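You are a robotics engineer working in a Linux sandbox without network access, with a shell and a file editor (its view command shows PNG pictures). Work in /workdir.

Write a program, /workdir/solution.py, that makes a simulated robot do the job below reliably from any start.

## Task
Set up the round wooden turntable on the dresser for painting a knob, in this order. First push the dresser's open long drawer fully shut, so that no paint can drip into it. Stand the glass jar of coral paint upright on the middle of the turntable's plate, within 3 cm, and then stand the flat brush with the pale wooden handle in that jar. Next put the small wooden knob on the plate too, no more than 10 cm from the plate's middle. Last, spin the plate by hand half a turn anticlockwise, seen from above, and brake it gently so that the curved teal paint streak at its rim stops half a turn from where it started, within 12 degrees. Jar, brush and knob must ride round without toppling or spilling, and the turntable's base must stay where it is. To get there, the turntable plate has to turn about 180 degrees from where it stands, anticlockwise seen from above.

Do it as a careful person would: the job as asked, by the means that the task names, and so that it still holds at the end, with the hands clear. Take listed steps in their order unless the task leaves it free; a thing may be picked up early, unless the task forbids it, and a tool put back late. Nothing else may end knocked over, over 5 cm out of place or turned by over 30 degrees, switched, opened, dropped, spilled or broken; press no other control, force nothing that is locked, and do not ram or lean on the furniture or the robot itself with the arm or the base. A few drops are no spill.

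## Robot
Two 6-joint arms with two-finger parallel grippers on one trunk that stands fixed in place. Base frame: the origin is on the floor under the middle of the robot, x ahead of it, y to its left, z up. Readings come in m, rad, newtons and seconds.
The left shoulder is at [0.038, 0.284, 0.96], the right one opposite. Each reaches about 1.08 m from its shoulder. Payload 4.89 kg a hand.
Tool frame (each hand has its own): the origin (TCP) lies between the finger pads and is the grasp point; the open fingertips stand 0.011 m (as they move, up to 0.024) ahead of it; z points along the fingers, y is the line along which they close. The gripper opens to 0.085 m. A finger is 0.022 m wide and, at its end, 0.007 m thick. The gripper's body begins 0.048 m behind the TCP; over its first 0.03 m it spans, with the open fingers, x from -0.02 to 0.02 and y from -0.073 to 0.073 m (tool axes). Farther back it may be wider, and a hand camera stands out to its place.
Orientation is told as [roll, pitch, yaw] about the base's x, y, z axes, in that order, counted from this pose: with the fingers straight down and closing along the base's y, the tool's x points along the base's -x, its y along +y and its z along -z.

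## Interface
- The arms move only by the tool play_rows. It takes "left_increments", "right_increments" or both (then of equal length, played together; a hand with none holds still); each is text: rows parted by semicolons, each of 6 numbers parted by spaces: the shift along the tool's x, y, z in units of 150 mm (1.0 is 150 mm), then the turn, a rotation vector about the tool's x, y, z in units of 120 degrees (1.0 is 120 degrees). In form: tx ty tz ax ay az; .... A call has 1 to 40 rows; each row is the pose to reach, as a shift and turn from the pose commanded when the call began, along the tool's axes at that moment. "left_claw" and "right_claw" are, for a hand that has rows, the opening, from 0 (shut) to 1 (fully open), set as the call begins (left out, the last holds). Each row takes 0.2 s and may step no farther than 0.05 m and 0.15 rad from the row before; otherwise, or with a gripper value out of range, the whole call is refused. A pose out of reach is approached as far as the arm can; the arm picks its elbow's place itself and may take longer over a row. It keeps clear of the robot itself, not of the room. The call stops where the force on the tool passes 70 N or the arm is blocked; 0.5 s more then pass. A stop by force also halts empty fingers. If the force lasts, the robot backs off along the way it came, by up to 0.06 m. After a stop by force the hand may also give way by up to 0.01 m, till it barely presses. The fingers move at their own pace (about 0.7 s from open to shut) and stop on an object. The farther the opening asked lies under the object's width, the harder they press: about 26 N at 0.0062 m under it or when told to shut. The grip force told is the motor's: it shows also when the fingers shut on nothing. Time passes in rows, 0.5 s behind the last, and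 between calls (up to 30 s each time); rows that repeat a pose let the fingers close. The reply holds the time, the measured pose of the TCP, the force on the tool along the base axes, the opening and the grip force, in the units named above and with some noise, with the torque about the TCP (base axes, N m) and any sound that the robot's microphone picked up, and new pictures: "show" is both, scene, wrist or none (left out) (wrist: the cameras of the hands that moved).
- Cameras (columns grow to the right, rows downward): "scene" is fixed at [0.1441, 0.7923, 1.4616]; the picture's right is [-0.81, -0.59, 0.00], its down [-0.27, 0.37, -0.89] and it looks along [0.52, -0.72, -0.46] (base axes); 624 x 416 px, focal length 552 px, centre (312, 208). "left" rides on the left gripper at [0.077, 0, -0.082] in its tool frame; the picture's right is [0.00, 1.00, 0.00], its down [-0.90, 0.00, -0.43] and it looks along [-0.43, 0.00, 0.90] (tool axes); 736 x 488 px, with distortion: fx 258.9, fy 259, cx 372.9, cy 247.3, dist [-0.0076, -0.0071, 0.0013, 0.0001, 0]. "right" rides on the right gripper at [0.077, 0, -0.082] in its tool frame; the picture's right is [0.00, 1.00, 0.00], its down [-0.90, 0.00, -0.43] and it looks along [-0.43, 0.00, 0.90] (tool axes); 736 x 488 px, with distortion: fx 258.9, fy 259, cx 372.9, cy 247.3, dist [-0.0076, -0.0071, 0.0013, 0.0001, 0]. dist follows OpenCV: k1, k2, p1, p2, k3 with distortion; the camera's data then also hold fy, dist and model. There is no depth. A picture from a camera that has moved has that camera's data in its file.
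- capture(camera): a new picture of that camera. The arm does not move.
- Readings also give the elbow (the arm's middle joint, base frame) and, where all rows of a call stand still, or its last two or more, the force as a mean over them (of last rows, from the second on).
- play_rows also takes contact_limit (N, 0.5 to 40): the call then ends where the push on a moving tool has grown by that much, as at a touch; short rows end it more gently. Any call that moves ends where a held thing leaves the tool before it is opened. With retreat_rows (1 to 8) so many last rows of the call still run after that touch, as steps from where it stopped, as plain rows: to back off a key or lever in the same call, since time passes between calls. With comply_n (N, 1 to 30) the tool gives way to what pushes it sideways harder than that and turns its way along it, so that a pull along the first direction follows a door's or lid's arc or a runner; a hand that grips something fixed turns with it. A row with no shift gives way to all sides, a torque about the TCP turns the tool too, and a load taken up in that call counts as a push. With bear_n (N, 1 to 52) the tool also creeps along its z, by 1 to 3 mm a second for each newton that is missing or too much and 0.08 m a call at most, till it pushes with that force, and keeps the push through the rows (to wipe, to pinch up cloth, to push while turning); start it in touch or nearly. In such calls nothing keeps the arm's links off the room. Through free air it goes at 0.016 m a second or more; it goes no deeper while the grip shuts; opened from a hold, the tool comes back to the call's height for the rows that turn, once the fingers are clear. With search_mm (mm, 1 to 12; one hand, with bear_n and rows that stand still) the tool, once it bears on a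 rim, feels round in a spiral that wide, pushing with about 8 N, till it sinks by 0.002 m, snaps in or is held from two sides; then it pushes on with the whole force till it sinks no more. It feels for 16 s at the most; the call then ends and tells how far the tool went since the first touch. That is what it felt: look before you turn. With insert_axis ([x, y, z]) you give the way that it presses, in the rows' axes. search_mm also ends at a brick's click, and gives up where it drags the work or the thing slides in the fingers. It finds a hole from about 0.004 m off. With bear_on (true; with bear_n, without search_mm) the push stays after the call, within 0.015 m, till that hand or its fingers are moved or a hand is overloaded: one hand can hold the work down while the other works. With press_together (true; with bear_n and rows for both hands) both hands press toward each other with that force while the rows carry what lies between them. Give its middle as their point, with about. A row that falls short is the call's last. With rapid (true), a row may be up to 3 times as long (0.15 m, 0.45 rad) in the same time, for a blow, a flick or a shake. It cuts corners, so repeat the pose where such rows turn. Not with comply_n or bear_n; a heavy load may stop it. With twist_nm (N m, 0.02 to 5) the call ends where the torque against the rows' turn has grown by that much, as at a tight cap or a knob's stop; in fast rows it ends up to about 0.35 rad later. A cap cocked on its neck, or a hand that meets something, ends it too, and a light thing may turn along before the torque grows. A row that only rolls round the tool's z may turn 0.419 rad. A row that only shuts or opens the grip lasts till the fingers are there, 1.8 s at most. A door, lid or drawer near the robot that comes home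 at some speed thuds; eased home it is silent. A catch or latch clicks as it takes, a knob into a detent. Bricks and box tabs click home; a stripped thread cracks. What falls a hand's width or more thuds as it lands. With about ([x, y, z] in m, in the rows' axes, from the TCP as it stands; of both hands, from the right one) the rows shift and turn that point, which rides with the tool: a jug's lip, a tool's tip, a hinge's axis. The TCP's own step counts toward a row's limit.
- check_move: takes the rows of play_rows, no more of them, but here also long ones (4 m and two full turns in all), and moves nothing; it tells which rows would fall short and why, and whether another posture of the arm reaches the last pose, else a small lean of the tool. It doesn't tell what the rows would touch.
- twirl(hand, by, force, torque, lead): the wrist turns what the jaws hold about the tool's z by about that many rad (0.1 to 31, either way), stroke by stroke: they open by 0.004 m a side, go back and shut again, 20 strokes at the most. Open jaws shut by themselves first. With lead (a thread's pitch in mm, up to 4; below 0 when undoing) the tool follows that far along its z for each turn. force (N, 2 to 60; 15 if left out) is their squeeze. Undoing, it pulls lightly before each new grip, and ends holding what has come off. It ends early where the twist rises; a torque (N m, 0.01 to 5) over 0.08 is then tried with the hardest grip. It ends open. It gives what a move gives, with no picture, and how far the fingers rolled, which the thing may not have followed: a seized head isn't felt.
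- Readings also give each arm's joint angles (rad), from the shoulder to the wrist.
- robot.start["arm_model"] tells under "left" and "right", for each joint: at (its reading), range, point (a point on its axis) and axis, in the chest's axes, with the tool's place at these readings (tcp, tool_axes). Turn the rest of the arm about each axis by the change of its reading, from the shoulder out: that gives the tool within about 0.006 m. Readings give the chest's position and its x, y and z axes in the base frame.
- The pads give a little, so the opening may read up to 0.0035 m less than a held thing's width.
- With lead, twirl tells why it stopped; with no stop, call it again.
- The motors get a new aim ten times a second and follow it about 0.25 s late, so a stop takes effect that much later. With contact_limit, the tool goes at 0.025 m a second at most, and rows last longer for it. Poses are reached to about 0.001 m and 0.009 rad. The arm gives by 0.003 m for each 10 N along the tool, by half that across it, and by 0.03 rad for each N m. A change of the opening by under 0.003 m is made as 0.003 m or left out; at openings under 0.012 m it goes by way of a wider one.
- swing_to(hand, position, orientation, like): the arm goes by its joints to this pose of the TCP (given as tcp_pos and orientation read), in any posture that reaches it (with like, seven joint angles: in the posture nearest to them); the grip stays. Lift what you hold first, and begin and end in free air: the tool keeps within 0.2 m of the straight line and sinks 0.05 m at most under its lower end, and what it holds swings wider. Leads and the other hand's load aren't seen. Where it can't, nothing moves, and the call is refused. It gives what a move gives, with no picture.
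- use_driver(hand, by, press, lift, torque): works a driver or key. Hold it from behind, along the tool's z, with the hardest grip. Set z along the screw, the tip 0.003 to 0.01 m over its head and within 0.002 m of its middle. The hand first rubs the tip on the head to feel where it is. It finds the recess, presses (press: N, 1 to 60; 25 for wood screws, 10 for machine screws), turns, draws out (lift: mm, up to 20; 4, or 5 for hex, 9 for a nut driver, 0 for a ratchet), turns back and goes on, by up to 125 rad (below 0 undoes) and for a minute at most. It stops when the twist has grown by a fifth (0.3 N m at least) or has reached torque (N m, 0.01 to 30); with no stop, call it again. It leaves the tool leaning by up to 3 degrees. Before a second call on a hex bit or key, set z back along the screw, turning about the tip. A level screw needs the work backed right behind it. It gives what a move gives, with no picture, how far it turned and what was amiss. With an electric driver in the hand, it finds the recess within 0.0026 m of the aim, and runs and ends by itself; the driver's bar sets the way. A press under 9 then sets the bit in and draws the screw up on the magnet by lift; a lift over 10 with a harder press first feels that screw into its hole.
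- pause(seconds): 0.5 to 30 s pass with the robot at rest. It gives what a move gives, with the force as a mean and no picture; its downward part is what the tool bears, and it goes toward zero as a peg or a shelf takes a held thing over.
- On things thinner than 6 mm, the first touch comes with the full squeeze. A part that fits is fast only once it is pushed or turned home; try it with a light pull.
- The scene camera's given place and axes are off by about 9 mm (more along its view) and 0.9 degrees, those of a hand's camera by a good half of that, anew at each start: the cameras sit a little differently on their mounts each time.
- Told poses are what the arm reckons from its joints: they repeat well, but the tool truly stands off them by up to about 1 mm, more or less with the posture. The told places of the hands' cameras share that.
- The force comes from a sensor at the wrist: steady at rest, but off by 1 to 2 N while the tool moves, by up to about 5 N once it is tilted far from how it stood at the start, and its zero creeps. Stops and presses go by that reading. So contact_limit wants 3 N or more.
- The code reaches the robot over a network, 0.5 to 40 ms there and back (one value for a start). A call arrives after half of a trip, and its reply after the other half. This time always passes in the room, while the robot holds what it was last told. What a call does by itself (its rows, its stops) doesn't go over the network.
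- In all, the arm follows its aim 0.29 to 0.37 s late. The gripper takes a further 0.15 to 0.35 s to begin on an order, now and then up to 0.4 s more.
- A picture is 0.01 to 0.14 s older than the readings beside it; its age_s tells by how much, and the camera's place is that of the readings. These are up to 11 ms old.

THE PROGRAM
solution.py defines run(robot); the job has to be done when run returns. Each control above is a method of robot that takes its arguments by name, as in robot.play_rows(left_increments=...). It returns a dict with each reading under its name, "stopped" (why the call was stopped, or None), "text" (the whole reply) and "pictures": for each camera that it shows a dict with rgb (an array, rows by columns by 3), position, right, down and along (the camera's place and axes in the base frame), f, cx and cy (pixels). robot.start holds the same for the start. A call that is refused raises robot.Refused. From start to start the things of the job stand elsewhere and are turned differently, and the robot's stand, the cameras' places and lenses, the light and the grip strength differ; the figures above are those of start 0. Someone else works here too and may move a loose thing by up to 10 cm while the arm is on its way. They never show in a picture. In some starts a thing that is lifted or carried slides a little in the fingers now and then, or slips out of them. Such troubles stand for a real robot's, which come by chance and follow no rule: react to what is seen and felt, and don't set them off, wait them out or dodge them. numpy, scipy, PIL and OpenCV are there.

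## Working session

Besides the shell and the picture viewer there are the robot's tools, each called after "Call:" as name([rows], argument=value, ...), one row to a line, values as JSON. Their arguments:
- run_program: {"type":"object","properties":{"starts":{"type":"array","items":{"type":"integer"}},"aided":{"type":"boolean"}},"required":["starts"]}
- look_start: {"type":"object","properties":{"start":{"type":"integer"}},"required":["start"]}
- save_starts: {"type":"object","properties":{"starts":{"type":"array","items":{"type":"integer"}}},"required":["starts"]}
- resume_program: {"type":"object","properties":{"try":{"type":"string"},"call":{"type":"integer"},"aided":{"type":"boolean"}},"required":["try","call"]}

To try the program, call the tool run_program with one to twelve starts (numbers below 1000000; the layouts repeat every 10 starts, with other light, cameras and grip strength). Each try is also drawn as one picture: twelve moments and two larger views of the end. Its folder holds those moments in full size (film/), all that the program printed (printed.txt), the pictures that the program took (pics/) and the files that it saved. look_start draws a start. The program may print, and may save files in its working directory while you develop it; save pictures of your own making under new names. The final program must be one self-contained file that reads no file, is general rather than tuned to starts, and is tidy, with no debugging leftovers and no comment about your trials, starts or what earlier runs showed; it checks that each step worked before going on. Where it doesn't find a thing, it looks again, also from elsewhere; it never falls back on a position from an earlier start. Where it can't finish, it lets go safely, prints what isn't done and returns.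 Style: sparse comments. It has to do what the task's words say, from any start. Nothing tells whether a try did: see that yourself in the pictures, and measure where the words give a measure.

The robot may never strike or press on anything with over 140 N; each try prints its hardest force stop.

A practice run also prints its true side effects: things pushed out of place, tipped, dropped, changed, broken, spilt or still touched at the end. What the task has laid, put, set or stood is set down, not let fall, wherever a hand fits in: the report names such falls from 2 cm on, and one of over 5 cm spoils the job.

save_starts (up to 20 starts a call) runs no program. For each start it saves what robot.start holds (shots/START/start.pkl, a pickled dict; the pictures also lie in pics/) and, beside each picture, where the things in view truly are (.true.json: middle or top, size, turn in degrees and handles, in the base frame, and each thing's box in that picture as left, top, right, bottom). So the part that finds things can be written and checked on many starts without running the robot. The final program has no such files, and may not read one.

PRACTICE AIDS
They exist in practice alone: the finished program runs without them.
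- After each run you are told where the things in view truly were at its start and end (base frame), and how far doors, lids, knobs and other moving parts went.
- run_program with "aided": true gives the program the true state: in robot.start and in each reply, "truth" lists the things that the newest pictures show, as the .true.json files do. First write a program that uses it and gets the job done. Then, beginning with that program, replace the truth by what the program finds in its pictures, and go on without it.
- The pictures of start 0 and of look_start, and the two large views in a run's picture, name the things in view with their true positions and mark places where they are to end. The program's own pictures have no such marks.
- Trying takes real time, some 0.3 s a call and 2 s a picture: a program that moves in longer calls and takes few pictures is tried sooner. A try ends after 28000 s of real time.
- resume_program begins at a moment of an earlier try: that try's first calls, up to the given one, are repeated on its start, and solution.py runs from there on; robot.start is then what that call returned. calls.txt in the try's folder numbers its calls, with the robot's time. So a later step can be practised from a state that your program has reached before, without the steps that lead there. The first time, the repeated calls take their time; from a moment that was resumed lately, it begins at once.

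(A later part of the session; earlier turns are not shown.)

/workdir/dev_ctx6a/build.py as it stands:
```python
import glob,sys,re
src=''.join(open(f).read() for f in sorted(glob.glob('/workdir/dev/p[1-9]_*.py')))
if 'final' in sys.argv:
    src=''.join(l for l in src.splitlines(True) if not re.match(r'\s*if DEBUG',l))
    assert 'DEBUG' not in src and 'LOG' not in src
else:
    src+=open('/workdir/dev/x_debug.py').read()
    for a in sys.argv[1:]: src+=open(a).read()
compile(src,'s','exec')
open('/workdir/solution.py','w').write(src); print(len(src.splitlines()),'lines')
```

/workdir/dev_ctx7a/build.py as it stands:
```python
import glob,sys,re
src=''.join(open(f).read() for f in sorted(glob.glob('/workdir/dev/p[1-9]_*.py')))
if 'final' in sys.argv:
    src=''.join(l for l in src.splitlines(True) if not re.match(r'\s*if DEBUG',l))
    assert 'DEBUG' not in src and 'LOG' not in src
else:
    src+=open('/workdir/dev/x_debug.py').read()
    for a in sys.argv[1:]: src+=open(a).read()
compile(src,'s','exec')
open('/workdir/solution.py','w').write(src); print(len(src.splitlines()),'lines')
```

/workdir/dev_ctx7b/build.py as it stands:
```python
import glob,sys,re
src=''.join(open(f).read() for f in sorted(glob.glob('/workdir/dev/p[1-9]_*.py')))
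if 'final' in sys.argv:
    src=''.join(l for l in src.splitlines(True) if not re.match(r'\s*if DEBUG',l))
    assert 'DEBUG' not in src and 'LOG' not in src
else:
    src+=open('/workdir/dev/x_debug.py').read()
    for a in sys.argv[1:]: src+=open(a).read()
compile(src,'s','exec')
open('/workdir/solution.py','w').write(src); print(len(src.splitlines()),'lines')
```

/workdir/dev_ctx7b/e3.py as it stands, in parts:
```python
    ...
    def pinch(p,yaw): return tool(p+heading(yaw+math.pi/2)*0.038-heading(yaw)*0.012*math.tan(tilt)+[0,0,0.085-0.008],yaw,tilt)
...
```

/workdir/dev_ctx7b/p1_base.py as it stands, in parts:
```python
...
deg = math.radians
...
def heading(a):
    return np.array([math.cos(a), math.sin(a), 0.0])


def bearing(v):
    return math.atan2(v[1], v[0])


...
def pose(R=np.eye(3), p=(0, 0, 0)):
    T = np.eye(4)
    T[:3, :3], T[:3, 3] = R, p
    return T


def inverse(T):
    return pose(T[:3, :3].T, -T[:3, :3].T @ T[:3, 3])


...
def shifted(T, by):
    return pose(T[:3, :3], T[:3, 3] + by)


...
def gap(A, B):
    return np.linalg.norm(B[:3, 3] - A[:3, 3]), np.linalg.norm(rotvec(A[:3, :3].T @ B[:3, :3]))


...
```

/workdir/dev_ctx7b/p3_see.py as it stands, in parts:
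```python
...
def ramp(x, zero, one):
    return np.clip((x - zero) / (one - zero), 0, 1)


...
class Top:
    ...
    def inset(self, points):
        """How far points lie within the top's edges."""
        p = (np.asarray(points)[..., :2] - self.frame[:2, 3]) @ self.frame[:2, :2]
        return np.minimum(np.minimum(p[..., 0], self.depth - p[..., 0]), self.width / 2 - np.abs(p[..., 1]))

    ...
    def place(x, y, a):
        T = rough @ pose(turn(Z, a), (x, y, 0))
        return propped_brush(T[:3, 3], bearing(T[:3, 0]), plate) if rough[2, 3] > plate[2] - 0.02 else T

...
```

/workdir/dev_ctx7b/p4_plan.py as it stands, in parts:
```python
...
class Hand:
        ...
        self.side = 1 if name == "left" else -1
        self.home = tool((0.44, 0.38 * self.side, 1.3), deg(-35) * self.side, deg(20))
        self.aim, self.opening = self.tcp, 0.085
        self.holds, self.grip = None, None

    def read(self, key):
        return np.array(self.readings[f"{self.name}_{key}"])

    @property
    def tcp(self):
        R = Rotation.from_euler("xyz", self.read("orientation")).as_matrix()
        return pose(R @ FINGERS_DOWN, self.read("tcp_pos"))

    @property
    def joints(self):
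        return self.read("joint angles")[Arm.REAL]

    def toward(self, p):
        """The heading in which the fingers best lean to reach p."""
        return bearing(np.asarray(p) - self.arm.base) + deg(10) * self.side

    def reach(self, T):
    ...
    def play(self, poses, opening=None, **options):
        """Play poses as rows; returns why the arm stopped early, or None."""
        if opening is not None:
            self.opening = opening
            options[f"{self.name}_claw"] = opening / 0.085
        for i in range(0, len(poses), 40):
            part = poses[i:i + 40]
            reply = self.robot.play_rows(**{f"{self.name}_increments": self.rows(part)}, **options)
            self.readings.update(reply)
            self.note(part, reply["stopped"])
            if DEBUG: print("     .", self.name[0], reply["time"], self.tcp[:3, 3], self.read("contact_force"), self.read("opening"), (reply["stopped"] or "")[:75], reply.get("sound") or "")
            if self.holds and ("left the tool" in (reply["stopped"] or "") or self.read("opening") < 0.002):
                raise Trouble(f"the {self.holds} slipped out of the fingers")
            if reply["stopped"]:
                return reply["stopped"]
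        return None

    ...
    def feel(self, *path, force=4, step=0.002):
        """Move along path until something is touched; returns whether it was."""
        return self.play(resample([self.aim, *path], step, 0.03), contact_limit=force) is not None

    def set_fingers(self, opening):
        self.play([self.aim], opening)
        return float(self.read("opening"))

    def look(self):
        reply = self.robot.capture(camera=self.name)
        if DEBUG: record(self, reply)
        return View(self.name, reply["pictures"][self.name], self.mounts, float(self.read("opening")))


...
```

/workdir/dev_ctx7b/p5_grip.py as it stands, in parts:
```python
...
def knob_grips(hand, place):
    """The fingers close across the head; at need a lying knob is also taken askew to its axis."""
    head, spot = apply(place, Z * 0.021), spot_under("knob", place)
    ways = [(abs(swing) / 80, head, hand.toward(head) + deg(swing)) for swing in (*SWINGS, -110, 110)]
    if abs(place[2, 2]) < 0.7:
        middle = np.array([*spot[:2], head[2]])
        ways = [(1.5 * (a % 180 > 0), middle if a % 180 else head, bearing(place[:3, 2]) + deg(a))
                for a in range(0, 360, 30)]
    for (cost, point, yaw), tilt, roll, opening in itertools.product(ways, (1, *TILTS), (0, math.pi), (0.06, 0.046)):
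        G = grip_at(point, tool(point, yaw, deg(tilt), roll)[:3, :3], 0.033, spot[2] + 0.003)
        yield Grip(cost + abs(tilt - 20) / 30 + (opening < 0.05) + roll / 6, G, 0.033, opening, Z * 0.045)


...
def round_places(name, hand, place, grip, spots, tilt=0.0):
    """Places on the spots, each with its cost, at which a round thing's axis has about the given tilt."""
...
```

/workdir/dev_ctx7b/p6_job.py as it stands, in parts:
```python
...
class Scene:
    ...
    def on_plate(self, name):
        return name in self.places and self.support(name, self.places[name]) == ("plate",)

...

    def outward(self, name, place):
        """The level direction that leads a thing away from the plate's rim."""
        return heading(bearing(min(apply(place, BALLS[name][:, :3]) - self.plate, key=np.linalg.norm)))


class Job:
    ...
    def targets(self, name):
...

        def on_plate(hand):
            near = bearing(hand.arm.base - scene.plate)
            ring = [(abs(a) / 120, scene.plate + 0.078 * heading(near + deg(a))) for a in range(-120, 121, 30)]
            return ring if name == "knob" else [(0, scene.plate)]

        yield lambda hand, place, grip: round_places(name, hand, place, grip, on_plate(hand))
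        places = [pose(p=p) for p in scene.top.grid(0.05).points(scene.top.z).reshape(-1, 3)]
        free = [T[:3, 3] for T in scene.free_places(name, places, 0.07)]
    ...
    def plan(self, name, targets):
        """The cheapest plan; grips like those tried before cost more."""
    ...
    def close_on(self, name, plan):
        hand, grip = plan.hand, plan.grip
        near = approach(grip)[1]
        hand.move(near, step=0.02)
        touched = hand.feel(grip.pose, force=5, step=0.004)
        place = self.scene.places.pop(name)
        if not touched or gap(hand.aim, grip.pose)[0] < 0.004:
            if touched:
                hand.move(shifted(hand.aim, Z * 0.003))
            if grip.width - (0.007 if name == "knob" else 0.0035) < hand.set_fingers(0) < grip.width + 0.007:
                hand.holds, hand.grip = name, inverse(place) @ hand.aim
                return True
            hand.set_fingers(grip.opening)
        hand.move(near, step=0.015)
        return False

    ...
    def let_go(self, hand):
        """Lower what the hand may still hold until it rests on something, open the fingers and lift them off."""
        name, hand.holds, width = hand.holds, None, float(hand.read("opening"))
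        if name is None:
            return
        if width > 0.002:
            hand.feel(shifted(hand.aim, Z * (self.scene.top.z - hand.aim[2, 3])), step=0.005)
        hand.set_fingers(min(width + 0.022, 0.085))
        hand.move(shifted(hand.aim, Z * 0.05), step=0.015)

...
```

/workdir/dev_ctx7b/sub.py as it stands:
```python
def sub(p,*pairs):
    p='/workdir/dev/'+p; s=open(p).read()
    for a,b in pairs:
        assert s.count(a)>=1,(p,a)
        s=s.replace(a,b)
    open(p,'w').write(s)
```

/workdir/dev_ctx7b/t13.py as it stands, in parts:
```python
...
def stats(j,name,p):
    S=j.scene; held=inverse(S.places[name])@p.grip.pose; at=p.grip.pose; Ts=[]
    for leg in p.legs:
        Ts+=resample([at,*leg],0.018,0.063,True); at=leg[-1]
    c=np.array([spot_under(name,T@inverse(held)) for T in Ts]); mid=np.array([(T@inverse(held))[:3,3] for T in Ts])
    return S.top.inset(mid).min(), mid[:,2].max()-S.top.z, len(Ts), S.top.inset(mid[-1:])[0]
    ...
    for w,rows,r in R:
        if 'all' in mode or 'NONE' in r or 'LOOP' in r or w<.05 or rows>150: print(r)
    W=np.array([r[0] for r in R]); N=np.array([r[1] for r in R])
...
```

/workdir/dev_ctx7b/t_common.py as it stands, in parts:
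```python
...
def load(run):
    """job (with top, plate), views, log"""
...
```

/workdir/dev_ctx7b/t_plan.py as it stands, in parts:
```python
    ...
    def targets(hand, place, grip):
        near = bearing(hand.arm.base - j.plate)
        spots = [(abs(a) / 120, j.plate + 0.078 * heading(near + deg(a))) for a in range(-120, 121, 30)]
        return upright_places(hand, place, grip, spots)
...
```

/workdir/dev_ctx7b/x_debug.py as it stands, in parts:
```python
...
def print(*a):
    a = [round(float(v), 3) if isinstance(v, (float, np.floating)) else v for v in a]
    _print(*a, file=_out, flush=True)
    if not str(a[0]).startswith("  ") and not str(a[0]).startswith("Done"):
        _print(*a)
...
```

View /workdir/runs/031_start104563/film.png

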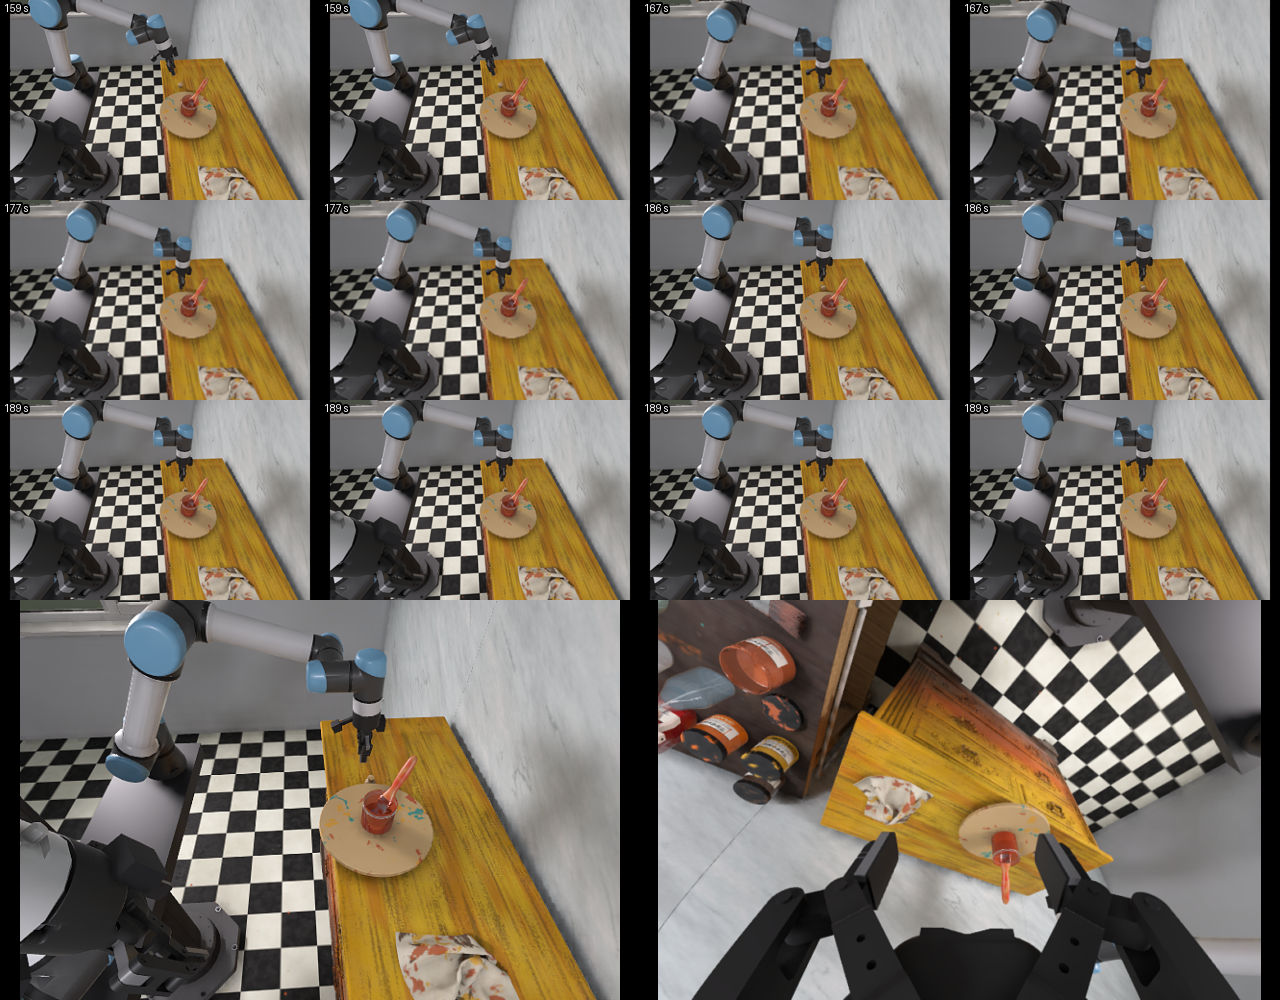

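```bash
cd /workdir/dev; cat t_mc.py; cat sub.py; grep -n "def ramp" -A4 p*.py; grep -n "def inset" -A8 p*.py; python3 - <<'E'
import json,glob
for s in range(10):
    f=glob.glob(f'/workdir/shots/{s}/**/*scene*.true.json',recursive=True)
    T={}
    for g in glob.glob(f'/workdir/shots/{s}/**/*.true.json',recursive=True):
        d=json.load(open(g))
        for t in (d if isinstance(d,list) else d.get('things',[])): T[t['name']]=t
    c=lambda n: T.get(n,{}).get('centre') or T.get(n,{}).get('middle') or T.get(n,{}).get('top')
    print(s,c('turntable plate'),c('wooden knob'),c('mixing jar'),c('flat brush'))
E
```

```text
from t_common import *
import multiprocessing as mp
RUN={0:'009_start0',1:'009_start1',2:'009_start2',3:'008_start3',4:'009_start4',5:'009_start5',6:'009_start6',7:'009_start7',8:'009_start8',9:'009_start9'}
def world(name,seed,mode=''):
    rng=np.random.default_rng(seed); i=seed%10
    j,V,L=load(RUN[i]); S=j.scene; S.places=dict(L[12]['places'])
    if name!='jar': S.places['jar']=pose(p=S.plate)
    if name=='knob': S.places['brush']=leaning_brush(S.plate,deg(rng.uniform(-100,100)),deg(37))
    for h in j.hands: h.aim=h.home
    first=S.places[name]
    while seed>=10:
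        if name=='brush':
            p=S.plate+rng.uniform(.19,.30)*heading(deg(rng.uniform(-100,5))); p[2]=S.top.z+.008
            if rng.random()<.25: p+=rng.uniform(.03,.1)*heading(rng.uniform(0,7))
            if 'rim' in mode: p=S.plate+rng.uniform(.14,.2)*heading(deg(rng.uniform(-110,5))); p[2]=S.top.z+.008
            if 'rag' in mode: p=S.clutter[:,:3].mean(0)+rng.uniform(.05,.17)*heading(deg(rng.uniform(20,200))); p[2]=S.top.z+.008
            T=pose(turn(Z,rng.uniform(0,2*math.pi)),p)
            if 'rag' in mode:
                b=carried(T,BALLS[name]); d=beads(S.clutter)(b[:,:3])-b[:,3]
                if not (((d<0).mean()>.15 and (d<0).mean()<.6) if 'onrag' in mode else -.008<d.min()<.006): continue
            if 'plate' in mode: T=propped_brush(S.plate+rng.uniform(.06,.2)*heading(deg(rng.uniform(-110,20))),rng.uniform(0,7),S.plate)
            if 'plate' in mode and T[2,3]<S.top.z+.02: continue
        else:
            p=first[:3,3]+rng.uniform(0,.13)*heading(rng.uniform(0,7)); R=np.eye(3)
            if 'plate' in mode: p=S.plate+rng.uniform(.06,.13)*heading(rng.uniform(0,7))
            if 'way' in mode: p=first[:3,3]+(S.plate-first[:3,3])*(1,1,0)*rng.uniform(0,.7)+rng.uniform(0,.05)*heading(rng.uniform(0,7))
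            if 'lie' in mode: R=turn(Z,rng.uniform(0,7))@turn(Y,KNOB_TIPPED)
            if 'head' in mode: R=turn(Y,math.pi)
            T=resting(name,R,p)
        b=carried(T,BALLS[name])
        rim=(np.linalg.norm(b[:,:2]-S.plate[:2],axis=1)-b[:,3]-PLATE_RADIUS).min()
        if ('plate' in mode or rim>(-.03 if 'rim' in mode else -.007 if name=='brush' else .002)) and (S.top.inset(b[:,:3])-b[:,3]).min()>0.002 and min((f(b[:,:3])-b[:,3]).min() for n,f in S.solids(name,'top','plate','front',*['clutter']*('rag' in mode)).items())>.004:
            S.places[name]=T; break
    return j
def one(a):
    name,seed,mode=a
    j=world(*a); S=j.scene; t=time.time(); T=S.places[name]; b=carried(T,BALLS[name])
    s='%d tx %.2f rel %s yaw %d gap %.3f: '%(seed,S.plate[0],(T[:2,3]-S.plate[:2]).round(2),math.degrees(bearing(T[:3,0 if name=='brush' else 2])),(np.linalg.norm(b[:,:2]-S.plate[:2],axis=1)-b[:,3]-PLATE_RADIUS).min())
    out=[]
    for k in range(5):
        for n,targets in enumerate(j.targets(name)):
            p=j.plan(name,targets)
            if p: break
        q=name=='brush' and (not p or p.cost>4.5) and j.plan_nudge()
        if q:
            way=q[1][2][:3,3]-q[1][1][:3,3]; way-=.01*unit(way); c=apply(q[1][1],Z*tip_ahead(0))+.022*unit(way)
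            S.places[name]=min(brush_pushes(S.places[name]),key=lambda o:np.linalg.norm(o[1]-way)+np.linalg.norm((o[0]-c)[:2]))[2][-1]
            out.append('nudge'); continue
        if not p: out.append('NONE'); break
        out.append('%s %.1f'%(['direct','aside','lying'][n],p.cost))
        if n==0: break
        S.places[name]=p.place if n<2 else knob_pose(spot_under(name,p.place),bearing(p.place[:3,2]),KNOB_TIPPED)
    else: out.append('LOOP')
    return s+' '.join(out)+' %.0fs'%(time.time()-t)
if __name__=='__main__':
    name=sys.argv[1]; seeds=eval(sys.argv[2]); mode=sys.argv[3] if len(sys.argv)>3 else ''
    with mp.Pool(2) as P: R=P.map(one,[(name,s,mode) for s in seeds],1)
    for r in R:
        if 'all' in mode or 'NONE' in r or 'LOOP' in r or 'nudge' in r: print(r)
    print(name,mode,len(R),'direct',sum(': direct' in r for r in R),'none',sum('NONE' in r or 'LOOP' in r for r in R))
def sub(p,*pairs):
    p='/workdir/dev/'+p; s=open(p).read()
    for a,b in pairs:
        assert s.count(a)>=1,(p,a)
        s=s.replace(a,b)
    open(p,'w').write(s)
p3_see.py:51:def ramp(x, zero, one):
p3_see.py-52-    return np.clip((x - zero) / (one - zero), 0, 1)
p3_see.py-53-
p3_see.py-54-
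p3_see.py-55-def classes(view):
p3_see.py:208:    def inset(self, points):
p3_see.py-209-        """How far points lie within the top's edges."""
p3_see.py-210-        p = (np.asarray(points)[..., :2] - self.frame[:2, 3]) @ self.frame[:2, :2]
p3_see.py-211-        return np.minimum(np.minimum(p[..., 0], self.depth - p[..., 0]), self.width / 2 - np.abs(p[..., 1]))
p3_see.py-212-
p3_see.py-213-    def grid(self, cell):
p3_see.py-214-        return Grid(self.middle, np.abs(self.frame[:2, :2]) @ [self.depth / 2, self.width / 2] + 0.03, cell)
p3_see.py-215-
p3_see.py-216-
0 [0.71, 0.0, 0.933] [0.769, 0.457, 0.92] [1.026, 0.295, 0.948] [0.97, -0.151, 0.913]
1 [0.71, -0.05, 0.933] [0.887, 0.108, 0.92] [0.947, 0.307, 0.948] [0.902, -0.049, 0.913]
2 [0.76, 0.0, 0.933] [0.684, 0.327, 0.92] [0.871, 0.457, 0.948] [0.87, -0.179, 0.913]
3 [0.76, 0.0, 0.933] [0.755, 0.226, 0.92] [0.833, 0.479, 0.948] [0.812, -0.23, 0.913]
4 [0.71, 0.05, 0.933] [0.745, 0.509, 0.92] [0.674, 0.35, 0.948] [0.713, -0.146, 0.913]
5 [0.76, 0.0, 0.933] [0.764, 0.272, 0.92] [1.046, 0.356, 0.948] [0.998, -0.147, 0.913]
6 [0.66, 0.0, 0.933] [0.783, 0.316, 0.92] [0.803, 0.405, 0.948] [0.836, -0.059, 0.913]
7 [0.66, 0.0, 0.933] [0.895, 0.436, 0.92] [0.973, 0.345, 0.948] [0.825, -0.138, 0.913]
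8 [0.66, 0.0, 0.933] [0.61, 0.43, 0.92] [0.705, 0.398, 0.948] [0.721, -0.185, 0.913]
9 [0.71, 0.0, 0.933] [0.643, 0.463, 0.92] [0.805, 0.236, 0.948] [0.768, -0.227, 0.913]
```

```bash
cd /workdir/dev; export OMP_NUM_THREADS=1; sed -i 's/out.append(.\[%s %s %.1f inset %.3f high %.2f rows %d\].%(\[.direct.,.aside.,.lying.\]\[n\],p.hand.name\[0\],p.cost,\*st\[:3\]))/out.append("[%s %s %.1f inset %.3f high %.2f rows %d end %.3f tilt %d]"%(["direct","aside","lying"][n],p.hand.name[0],p.cost,*st,math.degrees(math.acos(-p.grip.pose[2,2]))))/' t13.py; grep -n "out.append" t13.py; time python3 t13.py knob 'range(10)' all
```

```text
26:            out.append('nudge'); continue
27:        if not p: out.append('NONE'); break
29:        out.append("[%s %s %.1f inset %.3f high %.2f rows %d end %.3f tilt %d]"%(["direct","aside","lying"][n],p.hand.name[0],p.cost,*st,math.degrees(math.acos(-p.grip.pose[2,2]))))
32:    else: out.append('LOOP')
0 tx 0.71 rel [0.06 0.46] yaw 0: [direct l 0.6 inset 0.053 high 0.06 rows 42 end 0.053 tilt 19] 0s
1 tx 0.71 rel [0.18 0.16] yaw 0: [direct l 0.6 inset 0.055 high 0.15 rows 44 end 0.055 tilt 19] 0s
2 tx 0.76 rel [-0.08  0.33] yaw 0: [direct l 1.0 inset 0.042 high 0.06 rows 30 end 0.052 tilt 19] 2s
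3 tx 0.76 rel [-0.    0.23] yaw 0: [direct l 0.5 inset 0.052 high 0.06 rows 22 end 0.052 tilt 19] 0s
4 tx 0.71 rel [0.04 0.46] yaw 0: [direct l 0.6 inset 0.051 high 0.06 rows 42 end 0.051 tilt 19] 0s
5 tx 0.76 rel [0.   0.27] yaw 0: [direct l 0.4 inset 0.050 high 0.06 rows 27 end 0.050 tilt 19] 0s
6 tx 0.66 rel [0.12 0.32] yaw 0: [direct l 0.5 inset 0.052 high 0.06 rows 33 end 0.052 tilt 19] 0s
7 tx 0.66 rel [0.23 0.44] yaw 0: [direct l 0.6 inset 0.052 high 0.06 rows 47 end 0.052 tilt 19] 0s
8 tx 0.66 rel [-0.05  0.43] yaw 0: [direct l 0.9 inset 0.052 high 0.06 rows 38 end 0.052 tilt 19] 1s
9 tx 0.71 rel [-0.07  0.46] yaw 0: [direct l 1.0 inset 0.056 high 0.06 rows 41 end 0.059 tilt 19] 1s
knob all 10 direct 10 nudge 0 none 0 inset<0 0 <.05 1 <.08 10 rows mean 37 max 47
real	0m4.950s
user	0m7.759s
sys	0m0.695s
```

```bash
cd /workdir/dev; export OMP_NUM_THREADS=1; python3 - <<'E'
from sub import sub
sub('p6_job.py',
('''        def on_plate(hand):
            near = bearing(hand.arm.base - scene.plate)
            ring = [(abs(a) / 120, scene.plate + 0.078 * heading(near + deg(a))) for a in range(-120, 121, 30)]
            return ring if name == "knob" else [(0, scene.plate)]

        yield lambda hand, place, grip: round_places(name, hand, place, grip, on_plate(hand))
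''','''        on_plate = scene.knob_seats() if name == "knob" else [(0, scene.plate)]
        yield lambda hand, place, grip: round_places(name, hand, place, grip, on_plate)
'''),
('''    def outward(self, name, place):
''','''    def knob_seats(self):
        """Spots on the plate with their cost: the nearer to the knob and the farther from the edge, the better."""
        ring = [self.plate + 0.078 * heading(deg(a)) for a in range(0, 360, 18)]
        return [(3 * gap(pose(p=p), self.places["knob"])[0] + 1.5 * ramp(self.top.inset(p), 0.15, 0.04), p)
                for p in ring]

    def outward(self, name, place):
'''),
('''            if grip.width - (0.007 if name == "knob" else 0.0035) < hand.set_fingers(0) < grip.width + 0.007:
''','''            width = hand.pinch(grip.width) if name == "knob" else hand.set_fingers(0)
            if not hand.is_empty and -(0.007 if name == "knob" else 0.0035) < width - grip.width < 0.007:
'''),
('''        name, hand.holds, width = hand.holds, None, float(hand.read("opening"))
        if name is None:
            return
        if width > 0.002:
            hand.feel(shifted(hand.aim, Z * (self.scene.top.z - hand.aim[2, 3])), step=0.005)
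        hand.set_fingers(min(width + 0.022, 0.085))
''','''        name, hand.holds = hand.holds, None
        if name is None:
            return
        if not hand.is_empty:
            hand.feel(shifted(hand.aim, Z * (self.scene.top.z - hand.aim[2, 3])), step=0.005)
        hand.set_fingers(min(float(hand.read("opening")) + 0.022, 0.085))
'''))
sub('p4_plan.py',
('''    def toward(self, p):
''','''    @property
    def is_empty(self):
        return self.read("opening") < 0.002 or self.read("gripper_force") < 3

    def toward(self, p):
'''),
('''or self.read("opening") < 0.002):
                raise''','''or self.is_empty):
                raise'''),
('''    def look(self):
        reply = self.robot.capture''','''    def pinch(self, width):
        """Shut the fingers only till they press: squeezed harder, a round thing is shot away if it slips."""
        for under in (0.002, 0.0055, 0.009):
            held = self.set_fingers(width - under)
            if self.read("gripper_force") > 8:
                break
        return held

    def look(self):
        reply = self.robot.capture'''))
sub('p5_grip.py',('cost + abs(tilt - 20) / 30 + (opening','cost + tilt / 40 + (opening'))
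E
time python3 t13.py knob 'range(10)' all
```

```text
0 tx 0.71 rel [0.06 0.46] yaw 0: [direct l 3.1 inset 0.061 high 0.06 rows 40 end 0.119 tilt 10] 4s
1 tx 0.71 rel [0.18 0.16] yaw 0: [direct l 2.3 inset 0.142 high 0.06 rows 43 end 0.142 tilt 10] 1s
2 tx 0.76 rel [-0.08  0.33] yaw 0: [direct l 2.8 inset 0.042 high 0.06 rows 46 end 0.143 tilt 0] 4s
3 tx 0.76 rel [-0.    0.23] yaw 0: [direct l 2.3 inset 0.114 high 0.06 rows 43 end 0.143 tilt 10] 2s
4 tx 0.71 rel [0.04 0.46] yaw 0: [direct l 3.5 inset 0.056 high 0.06 rows 42 end 0.056 tilt 10] 14s
5 tx 0.76 rel [0.   0.27] yaw 0: [direct l 2.7 inset 0.071 high 0.06 rows 24 end 0.071 tilt 0] 3s
6 tx 0.66 rel [0.12 0.32] yaw 0: [direct l 2.7 inset 0.140 high 0.06 rows 48 end 0.140 tilt 0] 3s
7 tx 0.66 rel [0.23 0.44] yaw 0: [direct l 3.3 inset 0.081 high 0.09 rows 44 end 0.115 tilt 0] 4s
8 tx 0.66 rel [-0.05  0.43] yaw 0: [direct l 3.1 inset 0.067 high 0.06 rows 52 end 0.140 tilt 0] 4s
9 tx 0.71 rel [-0.07  0.46] yaw 0: [direct l 3.4 inset 0.056 high 0.06 rows 39 end 0.079 tilt 10] 5s
knob all 10 direct 10 nudge 0 none 0 inset<0 0 <.05 1 <.08 6 rows mean 42 max 52
real	0m25.471s
user	0m45.281s
sys	0m0.636s
```

```bash
cd /workdir/runs; ls 024_start340; for d in 016_* 023_*; do echo -n "$d "; grep -a "plan brush\|brush:" $d/trace.txt | tail -1 | cut -c1-220; done; cat ../dev/t_common.py; grep -n "def describe" -A10 ../dev/x_debug.py
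```

```text
calls.txt
film
film.png
pics
printed.txt
solution.py
016_start110 016_start111 016_start112 016_start113 016_start114 016_start115 016_start116 016_start117 016_start118 016_start119 016_start121 016_start125 023_start135 023_start215 023_start225 023_start305 023_start315 023_start325 023_start335 023_start5765 import glob,pickle,time,json,sys,types,os
os.chdir('/tmp'); sys.path.insert(0,'/workdir/dev')
for f in sorted(glob.glob('/workdir/dev/p[1-9]_*.py'))+['/workdir/dev/x_debug.py']: exec(compile(open(f).read(),f,'exec'))
print=_print
from mont import mont
def u8(a): return np.clip(a,0,255).astype(np.uint8)
def load(run):
    """job (with top, plate), views, log"""
    d=f'/workdir/runs/{run}'; L=pickle.load(open(d+'/log.pkl','rb')); c=pickle.load(open(d+'/cal.pkl','rb'))
    i=int(run.split('start')[1]); s=pickle.load(open(f'/workdir/shots/{i%10}/start.pkl','rb')); JOB.clear()
    j=Job(types.SimpleNamespace(start=s))
    if isinstance(c,tuple): j.mounts.update(c[0]); j.z=c[1]+0.0007
    else:
        j.mounts.update(c['mounts']); S=j.scene; S.top=Top(*c['top']); S.plate=c['plate']; S.clutter=c['clutter']; S.marks=c['marks']; j.z=S.top.z
    L=[l for l in L if l['hand']!='scene']
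    return j,[View(l['hand'],l['pic'],j.mounts,l['opening']) for l in L],L
def show(v):
    c=classes(v); col={'yellow':(110,110,0),'coral':(255,0,0),'tan':(255,200,200),'grey':(0,160,255),'dark':(120,0,160),'teal':(0,255,0)}
    return u8(sum(c[k][...,None]*np.array(col[k]) for k in col)*(0.4+0.6*v.clear[...,None]))
def truth(i):
    T={}
    for c in ('left','right','scene'):
        for t in json.load(open(f'/workdir/shots/{i%10}/pics/000_{c}.true.json'))['things']: T[t['name']]=t
    return T
def gray(a,lo=-1,hi=1): return u8(np.dstack([(a-lo)/(hi-lo)*255]*3))
def crop(v,c,half,size=300,shapes=(),image=None):
    c=np.array(c); uv=v.project(c); r=half/np.linalg.norm(c-v.eye)*259; k=size/2/r
    M=np.array([[k,0,size/2-uv[0]*k],[0,k,size/2-uv[1]*k]]); im=cv2.warpAffine(u8(v.rgb if image is None else image),M,(size,size),flags=cv2.INTER_CUBIC)
    for T,shape,col in shapes:
        for p,_ in shape:
            h=cv2.convexHull(v.project(apply(T,p)).astype(np.float32))[:,0]@M[:,:2].T+M[:,2]
            cv2.polylines(im,[np.round(h*8).astype(np.int32)],True,col,1,cv2.LINE_AA,3)
    return im
33:def describe(name, plan):
34-    if plan is None:
35-        print("  PLAN", name, None); return
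36-    z = plan.grip.pose[:3, 2]; held = inverse(JOB[0].scene.places[name]) @ plan.grip.pose if name in JOB[0].scene.places else plan.hand.grip; g = (plan.place @ held)[:3, 2]
37-    print("  PLAN", name, plan.hand.name, "cost %.2f grip %.2f" % (plan.cost, plan.grip.cost), "tilt %.0f yaw %.0f" % (math.degrees(math.acos(-z[2])), math.degrees(bearing(z))),
38-          "open", plan.grip.opening, "held", held[:3, 3].round(3), "-> tilt %.0f yaw %.0f" % (math.degrees(math.acos(-g[2])), math.degrees(bearing(g))), plan.place[:3, 3].round(3), "axis z %.2f" % plan.place[2, 2], [len(l) for l in plan.legs])
39-def run(robot):
40-    t = time.process_time()
41-    try:
42-        _run(robot)
43-    finally:
```

```bash
cd /workdir/runs; for d in 016_* 023_start135 023_start305; do echo -n "$d "; grep -a "PLAN brush" $d/trace.txt | tail -1 | cut -c1-170; done; cd ../dev; cat > t23.py <<'E'
# knob plans with the brush where real runs left it
from t13 import *
def two(run):
    j,V,L=load(run); S=j.scene; S.drawer=None
    P=[l['places'] for l in L if 'brush' in l.get('places',{}) and 'knob' in l['places'] and l['places']['brush'][2,3]>1.0 and l['places']['knob'][2,3]<0.92]
    S.places=dict(P[-1])
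    for h in j.hands: h.aim=h.home
    t=time.time(); p=j.plan('knob',next(j.targets('knob')))
    z=p.grip.pose[:3,2]; held=inverse(S.places['knob'])@p.grip.pose
    return '%s brush %4.0f: %s cost %.1f'%(run,math.degrees(bearing(S.places['brush'][:3,3]-S.plate)),p.hand.name[0],p.cost)+' inset %.3f high %.2f rows %d end %.3f'%stats(j,'knob',p)+' seat %.0f tilt %.0f turn %.0f legs %d  %.0fs'%(math.degrees(bearing(p.place[:3,3]-S.plate)),math.degrees(math.acos(-z[2])),math.degrees(gap(p.place,S.places['knob'])[1]),len(p.legs),time.time()-t)
if __name__=='__main__':
    runs=['016_start%d'%i for i in range(110,120)]+['023_start135','023_start305']
    with mp.Pool(2) as P: print('\n'.join(P.map(two,runs,1)))
E
OMP_NUM_THREADS=1 python3 t23.py
```

```text
016_start110   PLAN brush right cost 0.81 grip 0.47 tilt 23 yaw -36 open 0.047 held [-0.051 -0.     0.02 ] -> tilt 36 yaw 23 [0.739 0.015 1.042] axis z 0.52 [1, 49]
016_start111   PLAN brush left cost 0.15 grip 0.04 tilt 47 yaw -11 open 0.047 held [-0.05  -0.     0.018] -> tilt 39 yaw -11 [ 0.742 -0.058  1.042] axis z 0.52 [1, 3]
016_start112   PLAN brush right cost 1.97 grip 1.35 tilt 0 yaw 0 open 0.045 held [-0.02   0.     0.018] -> tilt 59 yaw 36 [0.785 0.019 1.042] axis z 0.52 [2, 56]
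016_start113   PLAN brush right cost 1.43 grip 0.91 tilt 12 yaw 0 open 0.047 held [-0.048 -0.     0.019] -> tilt 47 yaw 36 [0.785 0.019 1.042] axis z 0.52 [1, 60]
016_start114   PLAN brush left cost 3.55 grip 3.44 tilt 47 yaw -35 open 0.047 held [-0.049  0.     0.019] -> tilt 42 yaw -35 [0.734 0.032 1.042] axis z 0.52 [1, 1]
016_start115   PLAN brush right cost 0.47 grip 0.18 tilt 12 yaw 80 open 0.047 held [-0.048  0.     0.019] -> tilt 47 yaw 6 [0.792 0.005 1.042] axis z 0.52 [1, 33]
016_start116   PLAN brush right cost 0.32 grip 0.04 tilt 12 yaw -80 open 0.047 held [-0.048  0.     0.019] -> tilt 47 yaw 40 [0.684 0.018 1.044] axis z 0.52 [1, 29]
016_start117   PLAN brush right cost 0.33 grip 0.04 tilt 12 yaw 94 open 0.047 held [-0.048  0.     0.019] -> tilt 47 yaw 10 [0.69  0.005 1.043] axis z 0.52 [2, 37]
016_start118   PLAN brush right cost 0.31 grip 0.04 tilt 12 yaw 173 open 0.047 held [-0.048  0.     0.019] -> tilt 47 yaw 10 [0.694 0.005 1.042] axis z 0.52 [2, 26]
016_start119   PLAN brush left cost 0.79 grip 0.34 tilt 12 yaw -8 open 0.047 held [-0.048  0.     0.019] -> tilt 47 yaw -38 [ 0.735 -0.021  1.042] axis z 0.52 [1, 52]
016_start121   PLAN brush left cost 0.41 grip 0.04 tilt 12 yaw -60 open 0.047 held [-0.048  0.     0.019] -> tilt 47 yaw -11 [ 0.74  -0.056  1.042] axis z 0.52 [1, 43]
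016_start125   PLAN brush right cost 0.31 grip 0.04 tilt 12 yaw -87 open 0.047 held [-0.048 -0.     0.019] -> tilt 47 yaw 36 [0.782 0.02  1.041] axis z 0.52 [2, 29]
023_start135   PLAN brush right cost 1.34 grip 0.76 tilt 23 yaw -20 open 0.047 held [-0.058  0.     0.018] -> tilt 82 yaw -24 [ 0.788 -0.009  1.042] axis z 0.52 [2, 27]
023_start305   PLAN brush right cost 1.34 grip 0.76 tilt 23 yaw -20 open 0.047 held [-0.058  0.     0.018] -> tilt 82 yaw -24 [ 0.787 -0.01   1.042] axis z 0.52 [2, 27]
016_start110 brush   22: l cost 3.1 inset 0.060 high 0.06 rows 52 end 0.140 seat 72 tilt 10 turn 110 legs 3  4s
016_start111 brush  -15: l cost 2.3 inset 0.144 high 0.06 rows 43 end 0.144 seat 72 tilt 10 turn 90 legs 3  1s
016_start112 brush   37: l cost 2.8 inset 0.043 high 0.06 rows 34 end 0.119 seat 90 tilt 10 turn 68 legs 3  5s
016_start113 brush   38: l cost 2.4 inset 0.116 high 0.06 rows 31 end 0.119 seat 90 tilt 10 turn 60 legs 3  3s
016_start114 brush  -41: l cost 3.1 inset 0.057 high 0.06 rows 52 end 0.141 seat 72 tilt 1 turn 111 legs 3  3s
016_start115 brush    3: l cost 2.4 inset 0.123 high 0.06 rows 45 end 0.143 seat 72 tilt 1 turn 94 legs 3  2s
016_start116 brush   40: l cost 2.7 inset 0.114 high 0.06 rows 36 end 0.114 seat 90 tilt 10 turn 72 legs 3  3s
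016_start117 brush    8: l cost 3.2 inset 0.083 high 0.06 rows 51 end 0.142 seat 72 tilt 1 turn 110 legs 3  3s
016_start118 brush   10: l cost 2.9 inset 0.066 high 0.06 rows 40 end 0.117 seat 90 tilt 1 turn 81 legs 3  3s
016_start119 brush  -39: l cost 3.1 inset 0.055 high 0.06 rows 52 end 0.146 seat 72 tilt 1 turn 111 legs 3  4s
023_start135 brush  -20: l cost 2.5 inset 0.125 high 0.06 rows 45 end 0.144 seat 72 tilt 1 turn 94 legs 3  3s
023_start305 brush  -25: l cost 2.5 inset 0.124 high 0.06 rows 45 end 0.143 seat 72 tilt 1 turn 94 legs 3  3s
```

```bash
cd /workdir/dev; export OMP_NUM_THREADS=1; sed -i 's/or w<.05 or rows>150/or w<.0 or rows>190/' t13.py; time python3 t13.py knob 'range(10,40)' ''; time timeout 400 python3 t13.py knob 'range(10,30)' 'way lie all'
```

```text
knob  30 direct 30 nudge 0 none 0 inset<0 0 <.05 8 <.08 17 rows mean 44 max 54
10 tx 0.71 rel [0.07 0.44] yaw -83: [direct l 3.3 inset 0.074 high 0.06 rows 37 end 0.143 tilt 19] 3s
11 tx 0.71 rel [0.17 0.15] yaw 28: [lying l 2.6 inset 0.128 high 0.03 rows 50 end 0.128 tilt 10] [direct l 2.9 inset 0.128 high 0.06 rows 61 end 0.142 tilt 19] 4s
12 tx 0.76 rel [-0.07  0.32] yaw -91: [direct l 2.3 inset 0.051 high 0.06 rows 36 end 0.143 tilt 19] 1s
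13 tx 0.76 rel [0.01 0.2 ] yaw -113: [lying l 2.1 inset 0.124 high 0.03 rows 31 end 0.134 tilt 0] [direct l 3.4 inset 0.094 high 0.06 rows 59 end 0.094 tilt 19] 4s
14 tx 0.71 rel [0.06 0.31] yaw -100: [direct l 2.8 inset 0.143 high 0.06 rows 36 end 0.143 tilt 19] 2s
15 tx 0.76 rel [0.01 0.3 ] yaw -71: [direct l 2.4 inset 0.131 high 0.06 rows 38 end 0.141 tilt 20] 1s
16 tx 0.66 rel [0.11 0.25] yaw -9: [lying l 2.1 inset 0.141 high 0.03 rows 69 end 0.141 tilt 1] [direct l 4.9 inset 0.070 high 0.17 rows 55 end 0.116 tilt 19] 7s
17 tx 0.66 rel [0.18 0.33] yaw 171: [direct l 3.7 inset 0.091 high 0.06 rows 60 end 0.091 tilt 19] 4s
18 tx 0.66 rel [-0.08  0.39] yaw -101: [direct l 2.6 inset 0.039 high 0.06 rows 35 end 0.140 tilt 19] 1s
19 tx 0.71 rel [-0.07  0.44] yaw -46: [direct l 2.8 inset 0.055 high 0.06 rows 42 end 0.149 tilt 19] 1s
20 tx 0.71 rel [0.04 0.29] yaw 39: [direct l 3.3 inset 0.114 high 0.17 rows 107 end 0.143 tilt 20] 2s
21 tx 0.71 rel [0.21 0.16] yaw 169: [direct l 3.4 inset 0.100 high 0.11 rows 60 end 0.118 tilt 19] 2s
22 tx 0.76 rel [-0.04  0.2 ] yaw -18: [lying l 3.1 inset 0.080 high 0.03 rows 57 end 0.082 tilt 0] [direct l 2.3 inset 0.082 high 0.06 rows 42 end 0.143 tilt 19] 5s
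23 tx 0.76 rel [0.03 0.18] yaw 80: [direct l 3.1 inset 0.095 high 0.17 rows 93 end 0.143 tilt 20] 1s
24 tx 0.71 rel [-0.01  0.28] yaw -9: [direct l 2.6 inset 0.108 high 0.06 rows 50 end 0.143 tilt 19] 1s
25 tx 0.76 rel [-0.01  0.19] yaw 37: [direct l 3.5 inset 0.108 high 0.06 rows 55 end 0.117 tilt 20] 5s
26 tx 0.66 rel [0.08 0.29] yaw 25: [direct l 3.4 inset 0.140 high 0.17 rows 112 end 0.140 tilt 20] 3s
27 tx 0.66 rel [0.2  0.31] yaw 4: [lying l 2.3 inset 0.131 high 0.03 rows 71 end 0.131 tilt 0] [direct l 2.4 inset 0.131 high 0.06 rows 44 end 0.140 tilt 19] 5s
28 tx 0.66 rel [-0.06  0.43] yaw -8: [direct l 3.5 inset 0.052 high 0.06 rows 45 end 0.092 tilt 19] 2s
29 tx 0.71 rel [-0.04  0.37] yaw 157: [direct l 2.9 inset 0.089 high 0.06 rows 57 end 0.149 tilt 19] 2s
knob way lie all 20 direct 15 nudge 0 none 0 inset<0 0 <.05 1 <.08 6 rows mean 70 max 124
real	1m13.064s
user	2m18.907s
sys	0m1.701s

real	0m29.257s
user	0m55.306s
sys	0m0.972s
```

```bash
cd /workdir/dev; python3 build.py; cat tr.sh
```

```text
1939 lines
#!/bin/bash
for d in /workdir/runs/$1_start${2:-*}; do echo "== $(basename $d)"; python3 - $d/trace.txt <<'P'
import sys,re
for l in open(sys.argv[1]):
    m=re.search(r'err \[(.*?)\]',l); t=re.search(r'FOUND knob \[.*?\] \S+ (\d+) .*tilt \S+ (\d+)',l)
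    if m and max(abs(float(v)) for v in m.group(1).split())>=6 or t and abs(int(t[1])-int(t[2]))>20: print(l.rstrip()[:150])
    elif any(k in l for k in ('None','left the tool','Stopped','again','Error','INJECT','NUDGE')): print(l.rstrip()[:130])
    elif 'PLAN' in l and len(sys.argv)>1: print(re.sub(r'open.*->','->',l.rstrip())[:130])
    elif 'set down' in l and abs(float(l.strip().strip(']').split()[-1]))>3.5: print(l.rstrip())
P
done
```

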